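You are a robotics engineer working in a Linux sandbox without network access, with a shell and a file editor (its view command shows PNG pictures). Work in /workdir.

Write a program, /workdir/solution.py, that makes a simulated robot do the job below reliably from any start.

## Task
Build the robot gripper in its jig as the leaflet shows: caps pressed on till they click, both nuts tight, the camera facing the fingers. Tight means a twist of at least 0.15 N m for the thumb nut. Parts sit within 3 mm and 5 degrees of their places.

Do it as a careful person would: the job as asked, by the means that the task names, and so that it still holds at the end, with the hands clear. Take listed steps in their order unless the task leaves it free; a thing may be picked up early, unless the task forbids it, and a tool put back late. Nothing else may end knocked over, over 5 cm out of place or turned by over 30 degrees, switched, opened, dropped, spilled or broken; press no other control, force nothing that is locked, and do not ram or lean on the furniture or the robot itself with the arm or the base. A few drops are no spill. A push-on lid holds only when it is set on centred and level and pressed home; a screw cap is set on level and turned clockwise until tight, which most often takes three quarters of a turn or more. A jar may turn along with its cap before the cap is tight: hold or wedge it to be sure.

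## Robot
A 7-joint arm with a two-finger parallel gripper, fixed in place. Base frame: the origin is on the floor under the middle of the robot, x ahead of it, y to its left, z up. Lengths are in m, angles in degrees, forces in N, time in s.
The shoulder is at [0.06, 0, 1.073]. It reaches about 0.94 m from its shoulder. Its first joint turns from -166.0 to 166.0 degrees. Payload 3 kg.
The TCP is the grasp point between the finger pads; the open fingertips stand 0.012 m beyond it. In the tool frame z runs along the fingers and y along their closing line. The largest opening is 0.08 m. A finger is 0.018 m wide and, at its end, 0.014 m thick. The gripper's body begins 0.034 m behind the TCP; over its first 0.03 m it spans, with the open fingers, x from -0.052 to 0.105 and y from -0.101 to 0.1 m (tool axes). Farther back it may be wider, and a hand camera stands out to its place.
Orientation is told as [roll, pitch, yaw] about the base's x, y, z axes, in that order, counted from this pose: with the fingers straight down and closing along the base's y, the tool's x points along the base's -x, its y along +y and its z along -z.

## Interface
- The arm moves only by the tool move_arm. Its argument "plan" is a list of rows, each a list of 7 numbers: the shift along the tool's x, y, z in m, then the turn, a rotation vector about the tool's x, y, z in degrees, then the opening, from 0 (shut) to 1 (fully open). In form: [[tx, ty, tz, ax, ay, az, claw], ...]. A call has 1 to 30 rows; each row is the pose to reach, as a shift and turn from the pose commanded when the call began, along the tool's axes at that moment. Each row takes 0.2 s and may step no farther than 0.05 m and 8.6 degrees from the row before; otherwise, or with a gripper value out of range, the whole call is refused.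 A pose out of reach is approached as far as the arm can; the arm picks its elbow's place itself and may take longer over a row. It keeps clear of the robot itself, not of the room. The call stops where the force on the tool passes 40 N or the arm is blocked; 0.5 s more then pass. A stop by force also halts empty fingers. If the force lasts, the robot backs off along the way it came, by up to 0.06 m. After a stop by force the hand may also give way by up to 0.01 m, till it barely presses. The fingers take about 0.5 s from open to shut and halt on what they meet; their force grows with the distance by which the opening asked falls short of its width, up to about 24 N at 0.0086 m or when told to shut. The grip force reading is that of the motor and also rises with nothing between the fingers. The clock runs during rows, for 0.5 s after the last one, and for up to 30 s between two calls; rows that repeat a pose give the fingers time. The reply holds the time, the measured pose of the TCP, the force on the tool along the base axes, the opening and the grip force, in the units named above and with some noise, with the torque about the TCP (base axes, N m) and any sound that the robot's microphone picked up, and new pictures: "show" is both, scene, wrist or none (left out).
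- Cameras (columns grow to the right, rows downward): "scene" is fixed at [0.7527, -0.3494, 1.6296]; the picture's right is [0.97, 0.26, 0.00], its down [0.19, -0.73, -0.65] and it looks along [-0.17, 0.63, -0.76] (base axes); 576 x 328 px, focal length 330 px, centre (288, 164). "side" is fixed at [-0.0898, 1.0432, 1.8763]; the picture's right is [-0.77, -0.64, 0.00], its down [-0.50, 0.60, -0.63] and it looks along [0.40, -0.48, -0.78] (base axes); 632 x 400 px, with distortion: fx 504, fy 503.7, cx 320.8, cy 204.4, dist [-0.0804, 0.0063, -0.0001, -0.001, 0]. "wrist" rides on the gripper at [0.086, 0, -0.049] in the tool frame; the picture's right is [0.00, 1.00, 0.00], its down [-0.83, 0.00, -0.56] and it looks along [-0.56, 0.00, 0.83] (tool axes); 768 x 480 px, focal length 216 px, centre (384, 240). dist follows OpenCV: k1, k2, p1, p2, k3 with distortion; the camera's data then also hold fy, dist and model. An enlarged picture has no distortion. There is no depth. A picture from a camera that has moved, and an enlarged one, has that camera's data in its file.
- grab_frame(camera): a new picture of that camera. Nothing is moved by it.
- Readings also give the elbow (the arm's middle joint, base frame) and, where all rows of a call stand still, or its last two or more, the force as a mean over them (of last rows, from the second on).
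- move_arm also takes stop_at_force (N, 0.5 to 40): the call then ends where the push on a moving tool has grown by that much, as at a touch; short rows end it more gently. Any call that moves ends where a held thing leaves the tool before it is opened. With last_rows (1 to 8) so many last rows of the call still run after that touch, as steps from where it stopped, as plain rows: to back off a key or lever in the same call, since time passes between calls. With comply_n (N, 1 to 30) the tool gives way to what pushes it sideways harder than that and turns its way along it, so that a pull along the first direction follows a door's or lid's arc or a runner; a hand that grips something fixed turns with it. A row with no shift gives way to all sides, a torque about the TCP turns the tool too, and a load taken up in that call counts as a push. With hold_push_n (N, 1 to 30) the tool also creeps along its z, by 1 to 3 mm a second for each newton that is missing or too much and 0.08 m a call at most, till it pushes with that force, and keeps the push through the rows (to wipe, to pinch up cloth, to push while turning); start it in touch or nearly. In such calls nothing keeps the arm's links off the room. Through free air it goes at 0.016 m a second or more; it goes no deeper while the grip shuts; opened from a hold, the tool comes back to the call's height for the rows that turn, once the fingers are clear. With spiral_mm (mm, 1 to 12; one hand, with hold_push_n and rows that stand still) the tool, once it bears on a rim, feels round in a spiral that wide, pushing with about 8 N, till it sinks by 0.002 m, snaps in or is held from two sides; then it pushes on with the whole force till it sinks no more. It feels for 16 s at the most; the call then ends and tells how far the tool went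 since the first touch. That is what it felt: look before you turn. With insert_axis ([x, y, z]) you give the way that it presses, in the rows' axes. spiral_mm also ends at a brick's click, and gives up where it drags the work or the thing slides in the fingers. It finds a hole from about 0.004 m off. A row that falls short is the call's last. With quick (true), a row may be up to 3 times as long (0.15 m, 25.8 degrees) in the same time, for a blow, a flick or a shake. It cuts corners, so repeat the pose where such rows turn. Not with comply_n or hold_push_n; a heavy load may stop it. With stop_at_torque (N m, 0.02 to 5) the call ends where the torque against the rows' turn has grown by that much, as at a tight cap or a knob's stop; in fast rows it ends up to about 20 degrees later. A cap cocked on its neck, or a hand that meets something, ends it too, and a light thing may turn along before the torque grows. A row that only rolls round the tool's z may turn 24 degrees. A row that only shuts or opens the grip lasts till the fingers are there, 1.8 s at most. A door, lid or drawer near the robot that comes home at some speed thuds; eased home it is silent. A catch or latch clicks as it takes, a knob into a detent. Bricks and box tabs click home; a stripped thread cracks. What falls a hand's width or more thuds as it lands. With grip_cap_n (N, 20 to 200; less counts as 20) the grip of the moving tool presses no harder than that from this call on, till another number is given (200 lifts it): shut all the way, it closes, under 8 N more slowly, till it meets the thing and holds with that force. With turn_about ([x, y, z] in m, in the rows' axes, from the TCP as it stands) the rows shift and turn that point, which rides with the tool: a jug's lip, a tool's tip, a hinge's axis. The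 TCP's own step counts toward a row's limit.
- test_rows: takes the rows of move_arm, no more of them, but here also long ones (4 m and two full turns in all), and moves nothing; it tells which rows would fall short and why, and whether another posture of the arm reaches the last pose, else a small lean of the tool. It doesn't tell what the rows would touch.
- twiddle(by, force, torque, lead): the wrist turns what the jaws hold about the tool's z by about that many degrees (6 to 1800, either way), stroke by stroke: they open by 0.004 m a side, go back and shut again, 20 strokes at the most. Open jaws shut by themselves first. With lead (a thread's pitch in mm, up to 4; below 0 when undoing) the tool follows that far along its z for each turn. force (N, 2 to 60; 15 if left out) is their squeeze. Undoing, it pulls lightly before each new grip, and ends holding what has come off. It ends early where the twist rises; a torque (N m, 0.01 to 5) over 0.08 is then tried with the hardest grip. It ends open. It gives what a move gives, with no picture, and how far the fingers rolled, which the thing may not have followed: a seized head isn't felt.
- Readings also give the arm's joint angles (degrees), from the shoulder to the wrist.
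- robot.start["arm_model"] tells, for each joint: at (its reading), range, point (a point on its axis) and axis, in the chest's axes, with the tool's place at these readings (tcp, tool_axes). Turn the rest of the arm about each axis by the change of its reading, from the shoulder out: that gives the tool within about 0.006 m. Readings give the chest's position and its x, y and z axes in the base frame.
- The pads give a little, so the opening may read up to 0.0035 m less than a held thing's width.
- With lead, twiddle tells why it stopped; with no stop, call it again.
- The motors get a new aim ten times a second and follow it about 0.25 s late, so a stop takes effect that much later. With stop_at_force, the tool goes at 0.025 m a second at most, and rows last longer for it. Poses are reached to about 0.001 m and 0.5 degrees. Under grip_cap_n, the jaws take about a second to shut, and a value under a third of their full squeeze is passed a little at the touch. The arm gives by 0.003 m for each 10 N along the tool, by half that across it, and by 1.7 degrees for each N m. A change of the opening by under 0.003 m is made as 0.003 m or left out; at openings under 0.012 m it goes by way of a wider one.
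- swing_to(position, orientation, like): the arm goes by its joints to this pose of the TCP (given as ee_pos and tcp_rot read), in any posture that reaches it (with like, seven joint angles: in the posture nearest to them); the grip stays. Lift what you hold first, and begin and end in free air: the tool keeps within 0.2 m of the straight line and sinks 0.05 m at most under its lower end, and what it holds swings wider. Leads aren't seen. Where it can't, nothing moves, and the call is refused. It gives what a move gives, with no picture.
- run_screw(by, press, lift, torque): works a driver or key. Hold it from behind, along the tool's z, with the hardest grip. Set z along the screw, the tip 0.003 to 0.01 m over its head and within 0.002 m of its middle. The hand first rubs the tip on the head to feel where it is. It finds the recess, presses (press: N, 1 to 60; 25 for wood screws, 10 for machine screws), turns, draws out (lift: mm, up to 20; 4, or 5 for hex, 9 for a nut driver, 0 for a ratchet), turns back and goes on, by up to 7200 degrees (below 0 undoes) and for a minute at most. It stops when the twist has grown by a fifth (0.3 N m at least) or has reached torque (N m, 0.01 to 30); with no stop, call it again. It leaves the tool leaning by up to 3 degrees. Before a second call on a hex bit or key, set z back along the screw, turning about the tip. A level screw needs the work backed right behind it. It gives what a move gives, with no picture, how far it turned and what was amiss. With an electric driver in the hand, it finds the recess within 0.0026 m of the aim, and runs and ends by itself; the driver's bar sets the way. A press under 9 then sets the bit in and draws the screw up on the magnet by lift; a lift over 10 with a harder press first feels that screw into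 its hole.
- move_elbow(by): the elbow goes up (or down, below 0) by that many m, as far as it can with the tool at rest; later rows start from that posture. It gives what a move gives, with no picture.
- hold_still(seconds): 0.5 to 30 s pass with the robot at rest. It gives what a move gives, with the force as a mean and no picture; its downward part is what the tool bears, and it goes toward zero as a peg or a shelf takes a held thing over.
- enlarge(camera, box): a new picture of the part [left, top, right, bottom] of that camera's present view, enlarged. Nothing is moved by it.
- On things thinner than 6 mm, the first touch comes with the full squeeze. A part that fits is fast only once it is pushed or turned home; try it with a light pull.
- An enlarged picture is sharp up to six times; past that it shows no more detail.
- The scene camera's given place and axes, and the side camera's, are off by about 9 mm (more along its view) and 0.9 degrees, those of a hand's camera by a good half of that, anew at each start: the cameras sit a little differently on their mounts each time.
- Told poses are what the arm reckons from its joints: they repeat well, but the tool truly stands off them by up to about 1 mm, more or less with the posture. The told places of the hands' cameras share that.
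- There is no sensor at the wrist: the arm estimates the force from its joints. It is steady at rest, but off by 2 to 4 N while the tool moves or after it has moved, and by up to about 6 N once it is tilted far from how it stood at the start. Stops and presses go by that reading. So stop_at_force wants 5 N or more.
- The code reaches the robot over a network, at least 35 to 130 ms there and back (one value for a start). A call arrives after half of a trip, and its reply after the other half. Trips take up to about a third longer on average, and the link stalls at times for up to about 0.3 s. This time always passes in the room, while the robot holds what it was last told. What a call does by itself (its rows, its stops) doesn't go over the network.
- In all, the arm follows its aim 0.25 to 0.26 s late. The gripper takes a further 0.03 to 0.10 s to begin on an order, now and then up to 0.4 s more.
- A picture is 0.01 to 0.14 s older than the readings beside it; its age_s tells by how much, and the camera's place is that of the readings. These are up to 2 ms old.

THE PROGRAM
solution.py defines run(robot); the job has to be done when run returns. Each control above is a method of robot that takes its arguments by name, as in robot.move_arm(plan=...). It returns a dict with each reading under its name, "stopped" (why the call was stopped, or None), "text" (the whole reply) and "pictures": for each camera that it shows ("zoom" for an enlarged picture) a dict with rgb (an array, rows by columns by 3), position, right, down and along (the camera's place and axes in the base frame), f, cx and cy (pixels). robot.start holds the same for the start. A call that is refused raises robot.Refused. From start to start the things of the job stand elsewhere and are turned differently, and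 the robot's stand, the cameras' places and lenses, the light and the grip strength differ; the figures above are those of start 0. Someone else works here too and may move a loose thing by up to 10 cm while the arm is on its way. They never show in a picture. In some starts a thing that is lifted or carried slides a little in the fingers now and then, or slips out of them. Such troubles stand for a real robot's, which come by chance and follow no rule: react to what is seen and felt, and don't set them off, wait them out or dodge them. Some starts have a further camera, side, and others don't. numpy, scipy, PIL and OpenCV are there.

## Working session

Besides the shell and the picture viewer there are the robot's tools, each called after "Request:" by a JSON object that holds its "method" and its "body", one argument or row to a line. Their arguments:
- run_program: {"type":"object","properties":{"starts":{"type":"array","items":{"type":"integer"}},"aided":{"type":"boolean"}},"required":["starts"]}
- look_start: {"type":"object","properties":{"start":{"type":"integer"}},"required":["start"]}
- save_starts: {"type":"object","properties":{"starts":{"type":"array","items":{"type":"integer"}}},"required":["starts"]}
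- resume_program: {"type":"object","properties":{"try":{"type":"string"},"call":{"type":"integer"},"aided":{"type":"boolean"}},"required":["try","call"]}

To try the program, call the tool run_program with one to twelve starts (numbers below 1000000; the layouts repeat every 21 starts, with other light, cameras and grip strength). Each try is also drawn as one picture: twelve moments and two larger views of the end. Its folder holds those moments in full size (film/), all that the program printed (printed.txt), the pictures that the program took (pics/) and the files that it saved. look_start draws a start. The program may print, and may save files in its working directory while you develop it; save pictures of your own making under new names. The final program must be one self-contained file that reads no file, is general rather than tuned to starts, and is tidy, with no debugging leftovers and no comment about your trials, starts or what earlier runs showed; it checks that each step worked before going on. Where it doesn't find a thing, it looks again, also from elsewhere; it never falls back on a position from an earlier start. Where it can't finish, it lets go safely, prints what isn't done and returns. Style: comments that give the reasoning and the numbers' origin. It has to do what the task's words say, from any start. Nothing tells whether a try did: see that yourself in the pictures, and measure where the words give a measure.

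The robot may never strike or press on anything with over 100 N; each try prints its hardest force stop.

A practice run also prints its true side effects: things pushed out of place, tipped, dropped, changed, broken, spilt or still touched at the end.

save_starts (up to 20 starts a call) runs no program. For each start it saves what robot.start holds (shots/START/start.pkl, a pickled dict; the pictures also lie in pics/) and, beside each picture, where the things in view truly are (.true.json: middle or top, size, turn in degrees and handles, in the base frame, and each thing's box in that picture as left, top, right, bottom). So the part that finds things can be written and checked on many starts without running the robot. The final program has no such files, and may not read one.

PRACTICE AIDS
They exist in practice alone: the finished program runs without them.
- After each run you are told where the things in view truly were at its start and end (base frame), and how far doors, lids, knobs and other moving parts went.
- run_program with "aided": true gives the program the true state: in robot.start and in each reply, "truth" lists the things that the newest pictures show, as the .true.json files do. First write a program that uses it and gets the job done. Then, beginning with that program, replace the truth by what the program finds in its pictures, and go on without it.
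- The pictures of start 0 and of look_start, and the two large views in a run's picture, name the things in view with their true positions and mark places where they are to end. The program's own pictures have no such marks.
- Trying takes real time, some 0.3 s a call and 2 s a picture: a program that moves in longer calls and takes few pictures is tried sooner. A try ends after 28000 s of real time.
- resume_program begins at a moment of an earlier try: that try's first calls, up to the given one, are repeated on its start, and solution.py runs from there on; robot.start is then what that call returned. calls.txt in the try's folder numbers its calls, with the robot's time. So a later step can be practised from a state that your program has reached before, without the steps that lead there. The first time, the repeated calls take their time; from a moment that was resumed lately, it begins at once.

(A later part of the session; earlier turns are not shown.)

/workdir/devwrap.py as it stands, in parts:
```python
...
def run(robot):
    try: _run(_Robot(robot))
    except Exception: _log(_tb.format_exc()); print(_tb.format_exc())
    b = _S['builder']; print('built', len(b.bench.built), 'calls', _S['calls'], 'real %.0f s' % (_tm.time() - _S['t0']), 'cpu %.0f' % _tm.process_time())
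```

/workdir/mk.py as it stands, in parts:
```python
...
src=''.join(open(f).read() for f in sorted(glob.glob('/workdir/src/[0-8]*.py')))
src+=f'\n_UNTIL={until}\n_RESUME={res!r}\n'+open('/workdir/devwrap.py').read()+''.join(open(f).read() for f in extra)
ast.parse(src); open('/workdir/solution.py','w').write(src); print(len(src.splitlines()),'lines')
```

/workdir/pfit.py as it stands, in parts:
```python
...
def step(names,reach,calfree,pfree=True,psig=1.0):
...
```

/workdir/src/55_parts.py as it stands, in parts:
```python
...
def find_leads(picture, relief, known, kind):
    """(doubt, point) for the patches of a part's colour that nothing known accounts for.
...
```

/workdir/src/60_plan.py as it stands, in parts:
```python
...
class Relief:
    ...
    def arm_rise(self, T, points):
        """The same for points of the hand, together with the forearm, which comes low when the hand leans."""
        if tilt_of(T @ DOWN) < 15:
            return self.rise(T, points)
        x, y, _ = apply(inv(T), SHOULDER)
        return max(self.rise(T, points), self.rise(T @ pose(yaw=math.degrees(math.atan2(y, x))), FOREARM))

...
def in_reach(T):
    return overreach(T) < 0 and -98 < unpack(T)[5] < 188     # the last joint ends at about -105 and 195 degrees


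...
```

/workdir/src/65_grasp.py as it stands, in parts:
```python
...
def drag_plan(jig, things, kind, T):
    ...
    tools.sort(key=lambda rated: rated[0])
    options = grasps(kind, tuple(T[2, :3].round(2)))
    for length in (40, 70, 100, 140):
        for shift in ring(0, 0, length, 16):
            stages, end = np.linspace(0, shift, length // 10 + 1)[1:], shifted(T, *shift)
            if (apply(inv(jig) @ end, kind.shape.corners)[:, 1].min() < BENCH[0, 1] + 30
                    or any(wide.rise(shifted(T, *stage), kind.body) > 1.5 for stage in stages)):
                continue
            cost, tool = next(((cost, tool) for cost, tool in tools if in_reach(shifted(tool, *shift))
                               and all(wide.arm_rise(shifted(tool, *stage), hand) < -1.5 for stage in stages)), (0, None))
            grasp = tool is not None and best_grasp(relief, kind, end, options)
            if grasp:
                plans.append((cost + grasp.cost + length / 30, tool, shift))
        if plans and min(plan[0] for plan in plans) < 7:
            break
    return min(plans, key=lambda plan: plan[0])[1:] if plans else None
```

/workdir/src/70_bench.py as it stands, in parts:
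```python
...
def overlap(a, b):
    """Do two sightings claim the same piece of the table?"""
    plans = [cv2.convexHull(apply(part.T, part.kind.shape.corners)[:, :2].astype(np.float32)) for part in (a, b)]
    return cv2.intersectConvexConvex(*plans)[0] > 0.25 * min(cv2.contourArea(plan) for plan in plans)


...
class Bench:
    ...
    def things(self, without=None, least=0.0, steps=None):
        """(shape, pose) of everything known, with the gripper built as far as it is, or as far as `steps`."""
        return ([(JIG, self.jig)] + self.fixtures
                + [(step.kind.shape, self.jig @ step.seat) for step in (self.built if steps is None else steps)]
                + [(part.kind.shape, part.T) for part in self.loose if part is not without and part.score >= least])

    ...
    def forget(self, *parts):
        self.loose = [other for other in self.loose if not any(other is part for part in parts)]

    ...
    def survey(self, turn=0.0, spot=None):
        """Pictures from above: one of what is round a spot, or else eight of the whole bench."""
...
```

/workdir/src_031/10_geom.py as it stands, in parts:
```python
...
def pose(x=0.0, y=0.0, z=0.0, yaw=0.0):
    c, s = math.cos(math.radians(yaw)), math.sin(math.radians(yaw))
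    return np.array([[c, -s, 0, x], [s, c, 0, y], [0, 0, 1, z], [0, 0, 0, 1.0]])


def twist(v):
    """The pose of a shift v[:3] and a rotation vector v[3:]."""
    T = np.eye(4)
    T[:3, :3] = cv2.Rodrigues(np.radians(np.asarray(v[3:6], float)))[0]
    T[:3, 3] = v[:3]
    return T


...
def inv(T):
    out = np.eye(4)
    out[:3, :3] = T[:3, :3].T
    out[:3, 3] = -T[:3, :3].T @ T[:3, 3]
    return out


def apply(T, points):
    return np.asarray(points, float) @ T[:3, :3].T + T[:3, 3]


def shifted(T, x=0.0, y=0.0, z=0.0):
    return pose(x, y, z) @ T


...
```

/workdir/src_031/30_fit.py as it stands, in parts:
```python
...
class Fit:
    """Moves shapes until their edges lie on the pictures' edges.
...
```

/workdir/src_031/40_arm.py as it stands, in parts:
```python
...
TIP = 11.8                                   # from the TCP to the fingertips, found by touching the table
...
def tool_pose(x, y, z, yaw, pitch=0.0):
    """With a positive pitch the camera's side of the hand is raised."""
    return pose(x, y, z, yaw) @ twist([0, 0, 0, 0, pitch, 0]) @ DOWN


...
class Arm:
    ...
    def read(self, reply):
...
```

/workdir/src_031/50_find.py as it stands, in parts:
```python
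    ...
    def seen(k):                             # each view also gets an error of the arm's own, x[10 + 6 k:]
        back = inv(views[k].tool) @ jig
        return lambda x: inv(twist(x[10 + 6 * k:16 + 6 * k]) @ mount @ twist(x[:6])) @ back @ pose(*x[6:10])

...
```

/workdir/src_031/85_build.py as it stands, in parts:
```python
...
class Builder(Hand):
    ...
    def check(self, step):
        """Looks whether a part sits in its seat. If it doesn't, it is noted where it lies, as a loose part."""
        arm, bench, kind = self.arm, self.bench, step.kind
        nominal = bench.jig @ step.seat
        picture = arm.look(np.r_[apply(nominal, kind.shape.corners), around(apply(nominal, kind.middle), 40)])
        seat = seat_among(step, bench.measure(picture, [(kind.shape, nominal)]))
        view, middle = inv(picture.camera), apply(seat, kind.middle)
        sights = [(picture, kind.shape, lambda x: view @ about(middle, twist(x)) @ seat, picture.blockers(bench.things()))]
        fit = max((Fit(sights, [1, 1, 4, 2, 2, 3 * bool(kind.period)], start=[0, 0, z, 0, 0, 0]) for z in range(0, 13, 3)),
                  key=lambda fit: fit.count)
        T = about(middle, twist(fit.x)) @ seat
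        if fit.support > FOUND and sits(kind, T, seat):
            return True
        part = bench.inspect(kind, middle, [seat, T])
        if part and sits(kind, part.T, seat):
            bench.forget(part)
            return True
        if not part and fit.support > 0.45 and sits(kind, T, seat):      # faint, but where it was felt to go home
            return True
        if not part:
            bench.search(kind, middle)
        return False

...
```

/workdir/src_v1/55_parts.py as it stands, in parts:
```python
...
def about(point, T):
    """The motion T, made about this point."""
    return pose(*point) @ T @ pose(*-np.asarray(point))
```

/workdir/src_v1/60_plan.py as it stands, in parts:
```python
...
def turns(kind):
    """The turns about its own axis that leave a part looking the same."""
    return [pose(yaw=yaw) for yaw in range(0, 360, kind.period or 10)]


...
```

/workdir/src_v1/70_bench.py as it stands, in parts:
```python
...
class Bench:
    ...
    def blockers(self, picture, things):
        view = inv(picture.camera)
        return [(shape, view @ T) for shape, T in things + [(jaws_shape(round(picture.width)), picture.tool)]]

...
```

```bash
cd /workdir && awk 'length>120{print FILENAME":"FNR": "$0}' src/*.py; cat src/00_head.py; cat src/55_parts.py
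```

```text
src/55_parts.py:259:         tried = Rotation.from_rotvec(steps[:, :3] * 4 / kind.radius).as_matrix() @ turns[k], middles[k] + 3 * steps[:, 3:]
src/65_grasp.py:46:                 tool = axes @ tool_pose(corner * (1 - abs(pitch) / 45) + aside, 0, -depth, 0, pitch) @ pose(corner, 0, -TIP)
src/65_grasp.py:203:                                and all(wide.arm_rise(shifted(tool, *stage), hand) < -1.5 for stage in stages)), (0, None))
src/70_bench.py:64:         self.forget(*(other for other in self.loose if overlap(other, part) and (other.kind is kind or other.score < 1)))
src/70_bench.py:224:                      for picture in self.survey(turn, area) for doubt, point in find_leads(picture, relief, known, kind)]
src/70_bench.py:257:     ends = [apply(seen[host] @ (inv(host.seat) if host else np.eye(4)) @ step.seat, point) for point, host in step.hosts]
src/85_build.py:159:         sights = [(picture, kind.shape, lambda x: view @ about(middle, twist(x)) @ seat, picture.blockers(bench.things()))]
src/85_build.py:160:         fit = max((Fit(sights, [1, 1, 4, 2, 2, 3 * bool(kind.period)], start=[0, 0, z, 0, 0, 0]) for z in range(0, 13, 3)),
import collections
import functools
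import itertools
import math

import cv2
import numpy as np
from scipy.sparse import coo_matrix, csgraph
from scipy.spatial import ConvexHull
from scipy.spatial.transform import Rotation


# The parts' ranges of hue once the table is taken as white. Gleaming brass overexposes and so turns greenish.
HUES = {"red": (-15, 12.5), "orange": (12.5, 33), "yellow": (33, 85), "green": (110, 146), "teal": (169, 203),
        "blue": (203, 237)}
TELLING = ["black", *HUES]
CHANCE = np.random.default_rng(0)
BENCH = rect(-600, 600, -200, 500)           # the table top in the jig's axes
FIXTURES = [(board_shape(420), (-40, 250), 16), (board_shape(210), (360, 220), 20),
            (spool_shape(), (-456, 370), 0), (holder_shape(), (-405, 0), 0)]


def find_fixture(pictures, shape, near, swing):
    """A fixture's pose within 0.1 m and `swing` degrees of `near`, or None: the strongest outlines, then a fit."""
    shifts = level(np.stack(np.meshgrid(*[np.arange(-100, 101, 4.0)] * 2), -1).reshape(-1, 2), 0)
    best = 0.5, None
    for picture in pictures:
        view, blockers = inv(picture.camera), picture.blockers([])
        if picture.inside(picture.project(apply(near, shape.corners))).mean() < 0.9:
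            continue
        edges = Edges(picture, shape, view @ near, blockers, 240)
        points, across = edges.points[edges.outline], edges.across[edges.outline]
        gap, guesses = max(3 * edges.scale, 1.5), []
        for yaw in range(-swing, swing + 1, 2):
            uv = picture.project(apply(near @ pose(yaw=yaw), points) + shifts[:, None])
            step = np.subtract(*(sample(picture.blurred(gap / 3), uv + s * gap * across) for s in (-1, 1)))
            score = np.minimum(np.linalg.norm(step, axis=2), 0.08).sum(1)
            guesses += [(score[k], shifted(near @ pose(yaw=yaw), *shifts[k])) for k in np.argsort(-score)[:6]]
        for _, T in sorted(guesses, key=lambda guess: -guess[0])[:6]:
            fit = Fit([(picture, shape, lambda x: view @ T @ pose(*x), blockers)], [10, 10, 0, swing], (6, 4, 2))
            if fit.support > best[0]:
                best = fit.support, T @ pose(*fit.x)
    return best[1]


def paint(size, project, eye, shape, T):
    """An image that tells for each pixel which of the shape's solids shows there, counted from 1.

    The jig's plate is left out: it is nearly as light as the table, and a part may come to lie on it.
    """
    image = np.zeros(size[::-1], np.uint8)
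    away = apply(T, shape.centres) - eye
    for k in np.argsort(-np.linalg.norm(away * (0.5, 0.5, 1), axis=1)):
        if shape.colours[k] != "plate":
            outline = np.clip(project(apply(T, shape.solids[k])), -2000, 2000)
            cv2.fillConvexPoly(image, cv2.convexHull((16 * outline).astype(np.int32)), int(k + 1), shift=4)
    return image


class Colours:
    """A picture shrunk to about a pixel a millimetre and sorted into the telling colours.

    What lies off the table or behind a known thing of a like colour counts neither for nor against a part.
    """

    def __init__(self, picture, jig, known):
        self.picture, self.eye, self.table = picture, picture.camera[:3, 3], jig[2, 3]
        distance = np.linalg.norm(picture.on_level(picture.cx, picture.cy, self.table) - self.eye)
        self.shrink = min(1.0, 1.2 * distance / picture.f)
        self.scale = self.shrink * picture.f / distance
        small = cv2.resize(picture.rgb, None, fx=self.shrink, fy=self.shrink, interpolation=cv2.INTER_AREA)
        size = small.shape[1::-1]
        grid = np.stack(np.meshgrid(*(np.arange(n) for n in size)), -1).reshape(-1, 2)
        spots = apply(inv(jig), self.on_level(grid, self.table)).reshape(*small.shape)
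        bench = ((spots[..., :2] > BENCH.min(0) + 2) & (spots[..., :2] < BENCH.max(0) - 2)).all(-1)
        open_ = {colour: bench.copy() for colour in TELLING}
        for shape, T in known + [picture.jaws]:
            if apply(inv(picture.camera) @ T, shape.corners)[:, 2].min() > 5:
                hidden = grow(paint(size, self.project, self.eye, shape, T) > 0, 1.5 * self.scale)
                for colour in TELLING:
                    if colour == "black" or colour in shape.colours or "white" in shape.colours:
                        open_[colour] &= ~hidden
        bare = small[open_["black"]] if open_["black"].sum() > 100 else small.reshape(-1, 3)
        white = np.median(bare[bare.sum(1) >= np.median(bare.sum(1))], axis=0)
        hue, purity, light = cv2.split(cv2.cvtColor((small / white).astype(np.float32), cv2.COLOR_RGB2HSV))
        around = cv2.morphologyEx(light, cv2.MORPH_CLOSE, np.ones((round(35 * self.scale),) * 2))
        vivid = (purity > 0.3) & (purity * light > 0.11)
        shows = {colour: vivid & ((hue - low) % 360 < high - low) for colour, (low, high) in HUES.items()}
        dark = light < 0.6 * np.clip(around, 0.72, 1)    # black parts are 0.2 to 0.45 as bright as the table
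        shows["black"] = dark & ~np.any(list(shows.values()), axis=0)
        self.open = {colour: open_[colour].astype(np.float32) for colour in TELLING}
        self.shows = {colour: shows[colour] * self.open[colour] for colour in TELLING}

    def project(self, points):
        return (self.picture.project(points) + 0.5) * self.shrink - 0.5

    def on_level(self, uv, z):
        return self.picture.on_level(*((np.asarray(uv) + 0.5) / self.shrink - 0.5).T, z)

    def blobs(self, colour):
        """The pixels of each patch of a colour."""
        joined = cv2.morphologyEx(self.shows[colour].astype(np.uint8), cv2.MORPH_CLOSE, np.ones((3, 3)))
        count, labels, stats, _ = cv2.connectedComponentsWithStats(joined)
        return [np.argwhere(labels == k)[:, ::-1] for k in range(1, count) if stats[k, 4] > 25 * self.scale ** 2]

    def area(self, kind, T):
        """How many pixels of its telling colour a part at this pose shows."""
        shift = 150 - self.project(apply(T, kind.middle))
        which = paint((300, 300), lambda points: self.project(points) + shift, self.eye, kind.shape, T)
        return (np.array(["", *kind.shape.colours]) == kind.colour)[which].sum()

    def share(self, kind, T):
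        """How much of a part at this pose shows its colour; where that can't be told, a third is taken on trust."""
        which = paint(self.open[kind.colour].shape[::-1], self.project, self.eye, kind.shape, T)
        look = (np.array(["", *kind.shape.colours]) == kind.colour)[which]
        return (self.shows[kind.colour] + (1 - self.open[kind.colour]) / 3)[look].sum() / max(look.sum(), 1)

    def match(self, kind, T, blob_size):
        """Slides the look of a part at pose T over a blob: how well it agrees at best (0 to 1), and at which pose."""
        uv = self.project(apply(T, kind.shape.corners))
        margin = round(6 * self.scale)
        corner = np.floor(uv.min(0)).astype(int) - margin
        size = np.ceil(uv.max(0)).astype(int) + margin - corner
        which = paint(size, lambda points: self.project(points) - corner, self.eye, kind.shape, T)
        names = np.array(["clear", *kind.shape.colours])
        looks = {colour: (names == colour)[which] for colour in TELLING if colour in names}
        rim = grow(np.any(list(looks.values()), axis=0), margin) & ~grow((names != "clear")[which], 1)
        slack = np.maximum(blob_size - np.ptp(uv, axis=0), 0).astype(int) // 2 + round(14 * self.scale)

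        def slide(image, look):
            window = cv2.warpAffine(image, np.c_[np.eye(2), slack - corner], tuple(size + 2 * slack))
            return cv2.matchTemplate(window, look.astype(np.float32), cv2.TM_CCORR)

        agreed = sum(slide(self.shows[colour], look) for colour, look in looks.items())
        due = sum(slide(self.open[colour], look) for colour, look in looks.items())
        whole = sum(look.sum() for look in looks.values())
        score = agreed / (due + 0.3 * (whole - due) + slide(self.shows[kind.colour], rim) + 1)
        v, u = np.unravel_index(score.argmax(), score.shape)
        middle = apply(T, kind.middle)
        moved = self.on_level(self.project(middle) + (u, v) - slack, middle[2])
        return float(score[v, u]), shifted(T, *(moved - middle))


def swell(image, pixels):
    size = 2 * max(1, round(pixels)) + 1
    return cv2.dilate(image, cv2.getStructuringElement(cv2.MORPH_ELLIPSE, (size, size)))


def grow(mask, pixels):
    return swell(mask.astype(np.uint8), pixels) > 0


def on_plate(jig, point):
    plan = apply(inv(jig), point)[:2]
    return bool(((plan > PLATE.min(0)) & (plan < PLATE.max(0))).all())


def find_parts(picture, jig, known, kinds):
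    """(score, kind, pose) of whatever stands on the table in this picture and looks like one of these kinds."""
    colours, view, blockers, found = Colours(picture, jig, known), inv(picture.camera), picture.blockers(known), []
    for kind in kinds:
        for blob in colours.blobs(kind.colour):
            spot = pose(*colours.on_level(blob.mean(0), colours.table + kind.middle[2])[:2], colours.table)
            if on_plate(jig, spot[:3, 3]):
                continue
            guesses = [spot @ pose(yaw=yaw) @ pose(*-kind.middle[:2]) for yaw in range(0, kind.period or 1, 10)]
            areas = [colours.area(kind, T) for T in guesses[::9]]
            if not 0.35 * min(areas) < len(blob) < 2.6 * max(areas):     # half hidden, or touching its twin
                continue
            matches = [colours.match(kind, T, np.ptp(blob, axis=0)) for T in guesses]
            scores = np.array([score for score, _ in matches])
            peaks = (scores >= np.roll(scores, 1)) & (scores >= np.roll(scores, -1)) & (scores > 0.45)
            for k in sorted(np.flatnonzero(peaks), key=lambda k: -scores[k])[:4]:
                T = matches[k][1]
                fit = Fit([(picture, kind.shape, lambda x: view @ T @ about(kind.middle, pose(*x)), blockers)],
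                          [4, 4, 0, 8 * bool(kind.period)], (4, 3, 2, 1.2) if kind.period else (2, 1.2))
                T = T @ about(kind.middle, pose(*fit.x))
                found.append((colours.match(kind, T, 0)[0] * fit.support, kind, T))
    return found


def find_leads(picture, relief, known, kind):
    """(doubt, point) for the patches of a part's colour that nothing known accounts for.

    Shadows and lettering, of which the jig has many, are mostly thinner than the smallest part.
    """
    colours, leads = Colours(picture, relief.jig, known), []
    girths = cv2.distanceTransform(np.uint8(swell(colours.shows[kind.colour], 1)), cv2.DIST_L2, 3) / colours.scale
    for blob in colours.blobs(kind.colour):
        ray = np.array([colours.on_level(blob.mean(0), colours.table + z) for z in range(108, 0, -4)])
        point = ray[np.argmax(relief.depths(np.eye(4), ray) > -10)]
        odd = abs(math.log(len(blob) / colours.scale ** 2 / kind.area) - 0.3)        # its sides show too
        if odd < 2.3:
            thin = max(8.5 - girths[blob[:, 1], blob[:, 0]].max(), 0)
            leads.append((odd + thin / 1.5 + on_plate(relief.jig, point), point))
    return leads


def edge_gaps(view, known):
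    """For 8 directions, how far each pixel is from an edge that runs that way and belongs to no known thing, in mm."""
    picture, size = view.picture, view.open["black"].shape[::-1]
    small = cv2.resize(picture.blurred(1), size, interpolation=cv2.INTER_AREA)
    du, dv = ((1000 * cv2.Sobel(small, -1, k, 1 - k)).astype(np.int16) for k in (1, 0))
    explained = np.zeros(size[::-1], np.uint8)
    blockers = picture.blockers(known)
    for shape, T in blockers:
        edges = Edges(picture, shape, T, [other for other in blockers if other[1] is not T], 4000)
        for u, v in np.rint((edges.uv + 0.5) * view.shrink - 0.5).astype(int).tolist():
            cv2.circle(explained, (u, v), 2, 1, -1)
    new = (cv2.Canny(du, dv, 70, 140, L2gradient=True) > 0) & (explained == 0)
    way = np.degrees(np.arctan2(-du.sum(2), dv.sum(2)))
    return np.array([cv2.distanceTransform(np.uint8(~new | (np.abs(wrap(way - angle, 180)) > 20)), cv2.DIST_L2, 3)
                     for angle in np.arange(0, 180, 22.5)]) / view.scale


def tumbled_guesses(views, relief, known, kind, point):
    """Poses, any way up, in which a part near this point agrees with the colours and edges of several views.

    Some hundred poses, the best of many random ones, take ever smaller random steps and keep those that help.
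    """
    shape, compass, targets, normal, right = kind.shape, ring(0, 0, 1, 16), [], 0.01 * np.eye(3), 0.01 * point
    chosen = CHANCE.permutation(len(shape.points))
    chosen = chosen[np.argsort(~shape.sharp[chosen] & (CHANCE.random(len(chosen)) < 0.7), kind="stable")[:200]]
    points, shades = shape.points[chosen] - kind.middle, np.array([*shape.colours, "clear"])[shape.owner[chosen]]
    dyed, own = ~np.isin(shades, ("clear", "steel")), np.isin(shades, (kind.colour, "brass"))
    for view in views:
        blobs = [(len(blob) ** 0.5 - np.linalg.norm(blob - view.project(point), axis=1).min(), blob)
                 for blob in view.blobs(kind.colour)]
        if blobs:
            blob = max(blobs, key=lambda rated: rated[0])[1]
            bare = (sum(view.shows.values()) == 0).astype(np.uint8)
            gaps = np.minimum(cv2.distanceTransform(bare, cv2.DIST_L2, 3) / view.scale, 1 + 7 * view.open["black"])
            targets.append((view, gaps, np.minimum(edge_gaps(view, known), 5), np.percentile(blob @ compass.T, 99, 0)))
            ray = view.on_level(blob.mean(0), view.table) - view.eye
            aside = np.eye(3) - np.outer(ray, ray) / (ray @ ray)
            normal, right = normal + aside, right + aside @ view.eye
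    if len(targets) < 2:
        return []

    def misfit(turns, middles):
        turns = turns.transpose(0, 2, 1)
        placed, along = middles[:, None] + points @ turns, shape.tangents[chosen] @ turns
        floating = np.clip(-relief.depths(np.eye(4), placed).max(1) - 1, 0, 15)
        total = 0.3 * floating + np.maximum(relief.jig[2, 3] - placed[..., 2].min(1), 0)
        for view, gaps, edges, extents in targets:
            uv = view.project(placed)
            du, dv = np.moveaxis(view.project(placed + along) - uv, 2, 0)
            u, v = np.moveaxis(np.clip(np.rint(uv), 0, np.array(gaps.shape[::-1]) - 1).astype(int), 2, 0)
            eyes = ((view.eye - middles)[:, None] @ turns.transpose(0, 2, 1))[:, 0]
            a, b = (eyes @ n[chosen].T - (points * n[chosen]).sum(1) for n in (shape.n1, shape.n2))
            shown = np.where(shape.sharp[chosen], np.maximum(a, b) > 0, a * b < 0)
            total += 2 * gaps[v, u][:, dyed].mean(1)                     # of the part outside the colours
            total += np.clip((extents - (uv[:, own] @ compass.T).max(1)) / view.scale, 0, 8).mean(1)     # the reverse
            way = np.rint(np.arctan2(dv, du) * 8 / np.pi).astype(int) % 8
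            total += 5 * (edges[way, v, u] * shown).sum(1) / shown.sum(1)
        return total

    def random_poses(count):                 # half of them nearly upright, and three in four resting on something
        turns = Rotation.random(count, CHANCE).as_matrix()
        turns[::2] = Rotation.from_euler("xyz", CHANCE.normal(0, (12, 12, 999), (count // 2, 3)), True).as_matrix()
        middles = np.linalg.solve(normal, right) + CHANCE.normal(0, kind.radius / 5, (count, 3))
        lift = relief.depths(np.eye(4), middles[:, None] + points @ turns.transpose(0, 2, 1))
        middles[count // 4:, 2] += np.percentile(lift[count // 4:], 97, axis=1)
        return turns, middles, misfit(turns, middles)

    turns, middles, costs = map(np.concatenate, zip(*(random_poses(400) for _ in range(10 + round(kind.radius / 3)))))
    for size in np.geomspace(1, 0.1, 60):
        order = np.argsort(costs)
        k = np.r_[order[:round(50 + 300 * size)], np.repeat(order[:5], 25)]      # the best get more tries
        steps = CHANCE.normal(0, size, (len(k), 6)) * CHANCE.uniform(0.2, 1.5, (len(k), 1))
        tried = Rotation.from_rotvec(steps[:, :3] * 4 / kind.radius).as_matrix() @ turns[k], middles[k] + 3 * steps[:, 3:]
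        for j, cost in enumerate(misfit(*tried)):
            if cost < costs[k[j]]:
                turns[k[j]], middles[k[j]], costs[k[j]] = tried[0][j], tried[1][j], cost
    guesses, axes = [], [2] if kind.period < 360 else [0, 2]
    for k in np.argsort(costs):
        if len(guesses) < 14 and all((turns[k] * T[:3, :3]).sum(0)[axes].min() < 0.94 for T in guesses):
            guesses.append(pose(*middles[k]))
            guesses[-1][:3, :3] = turns[k]
    return [T @ pose(*-kind.middle) for T in guesses]


def unlikely(relief, kind, T):
    """By about how many mm a pose has a part floating in the air, or sunk in the table or the jig."""
    body = apply(inv(relief.jig) @ T, kind.body)
    return max(-relief.rise(T, kind.body) - 2, -body[:, 2].min() - 2, 0) + 30 * JIG.contains(body, -2).mean()


def find_pose(pictures, relief, known, kind, point, guesses):
    """(support, pose) of a part that lies any way up near a point, from close pictures taken from several sides."""
    def fitted(T, reaches, play):            # each view may also be shifted by the arm's own error, x[6 + 3 k:]
        middle = apply(T, kind.middle)
        sights = [(picture, kind.shape, lambda x, k=k, view=inv(picture.camera):
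                   view @ shifted(about(middle, twist(x)), *x[6 + 3 * k:9 + 3 * k]) @ T, picture.blockers(near))
                  for k, picture in enumerate(pictures)]
        fit = Fit(sights, [3, 3, 3, 10, 10, 10] + [play] * 3 * len(pictures), reaches)
        T = about(middle, twist(fit.x)) @ T
        trust = math.exp(-unlikely(relief, kind, T) / 5)
        if all(np.linalg.norm(apply(guess, kind.middle) - middle) > 8 for guess in guesses):
            trust *= min(np.mean([view.share(kind, T) for view in views]) / 0.6, 1)
        return fit.merit * trust, fit.support * trust, T

    near = [(shape, T) for shape, T in known if np.linalg.norm(apply(T, shape.corners) - point, axis=1).min() < 150]
    upright = [T for picture in pictures for _, _, T in find_parts(picture, relief.jig, known, [kind])
               if np.linalg.norm(apply(T, kind.middle)[:2] - point[:2]) < 40]
    views = [Colours(picture, relief.jig, known) for picture in pictures]
    tumbled = tumbled_guesses(views, relief, near, kind, point)
    rough = sorted((fitted(T, (4, 3, 2, 1.2), 0) for T in [*guesses, *upright, *tumbled]), key=lambda fit: -fit[0])
    if not rough:
        return 0.0, None
    centre = (kind.shape.corners.min(0) + kind.shape.corners.max(0)) / 2
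    flips = [about(centre, twist([0, 0, 0, *turn])) for turn in 180 * np.eye(3)] + [pose(yaw=a) for a in kind.twins]
    rivals = [T for _, _, T in rough[:4]] + [rough[0][2] @ flip for flip in flips]
    return max((fitted(T, (3, 2, 1.2, 0.7, 0.45), 0.4) for T in rivals), key=lambda fit: fit[0])[1:]
```

```bash
cd /workdir && python - <<'EOF'
def rep(p,a,b):
    s=open(p).read(); assert s.count(a)==1,(p,a); open(p,'w').write(s.replace(a,b))
rep('src/55_parts.py',"""        tried = Rotation.from_rotvec(steps[:, :3] * 4 / kind.radius).as_matrix() @ turns[k], middles[k] + 3 * steps[:, 3:]
""","""        nudges = Rotation.from_rotvec(steps[:, :3] * 4 / kind.radius).as_matrix()
        tried = nudges @ turns[k], middles[k] + 3 * steps[:, 3:]
""")
rep('src/65_grasp.py',"""                tool = axes @ tool_pose(corner * (1 - abs(pitch) / 45) + aside, 0, -depth, 0, pitch) @ pose(corner, 0, -TIP)
""","""                x = corner * (1 - abs(pitch) / 45) + aside
                tool = axes @ tool_pose(x, 0, -depth, 0, pitch) @ pose(corner, 0, -TIP)
""")
rep('src/65_grasp.py',"""            cost, tool = next(((cost, tool) for cost, tool in tools if in_reach(shifted(tool, *shift))
                               and all(wide.arm_rise(shifted(tool, *stage), hand) < -1.5 for stage in stages)), (0, None))
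""","""            clear = ((cost, tool) for cost, tool in tools if in_reach(shifted(tool, *shift))
                     and all(wide.arm_rise(shifted(tool, *stage), hand) < -1.5 for stage in stages))
            cost, tool = next(clear, (0, None))
""")
rep('src/70_bench.py',"""        self.forget(*(other for other in self.loose if overlap(other, part) and (other.kind is kind or other.score < 1)))
""","""        self.forget(*(other for other in self.loose
                      if overlap(other, part) and (other.kind is kind or other.score < 1)))
""")
rep('src/70_bench.py',"""                     for picture in self.survey(turn, area) for doubt, point in find_leads(picture, relief, known, kind)]
""","""                     for picture in self.survey(turn, area)
                     for doubt, point in find_leads(picture, relief, known, kind)]
""")
rep('src/70_bench.py',"""    ends = [apply(seen[host] @ (inv(host.seat) if host else np.eye(4)) @ step.seat, point) for point, host in step.hosts]
""","""    ends = [apply(seen[host] @ (inv(host.seat) if host else np.eye(4)) @ step.seat, point)
            for point, host in step.hosts]
""")
rep('src/85_build.py',"""        view, middle = inv(picture.camera), apply(seat, kind.middle)
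        sights = [(picture, kind.shape, lambda x: view @ about(middle, twist(x)) @ seat, picture.blockers(bench.things()))]
        fit = max((Fit(sights, [1, 1, 4, 2, 2, 3 * bool(kind.period)], start=[0, 0, z, 0, 0, 0]) for z in range(0, 13, 3)),
                  key=lambda fit: fit.count)
""","""        view, middle, blockers = inv(picture.camera), apply(seat, kind.middle), picture.blockers(bench.things())
        sights = [(picture, kind.shape, lambda x: view @ about(middle, twist(x)) @ seat, blockers)]
        fit = max((Fit(sights, [1, 1, 4, 2, 2, 3 * bool(kind.period)], start=[0, 0, z, 0, 0, 0])
                   for z in range(0, 13, 3)), key=lambda fit: fit.count)
""")
rep('devwrap.py',"""'cpu %.0f' % _tm.process_time())""","""'cpu %.0f' % _tm.process_time(), 'rss', __import__('resource').getrusage(0).ru_maxrss // 1024)""")
EOF
awk 'length>120{print FILENAME":"FNR": "$0}' src/*.py; cp -r src src_033; python mk.py; free -m; df -h /workdir | tail -1
```

```text
2234 lines
               total        used        free      shared  buff/cache   available
Mem:            3984         358        3533          13         328        3626
Swap:              0           0           0
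/dev/vda        252G  5.7G   76G   7% /
```

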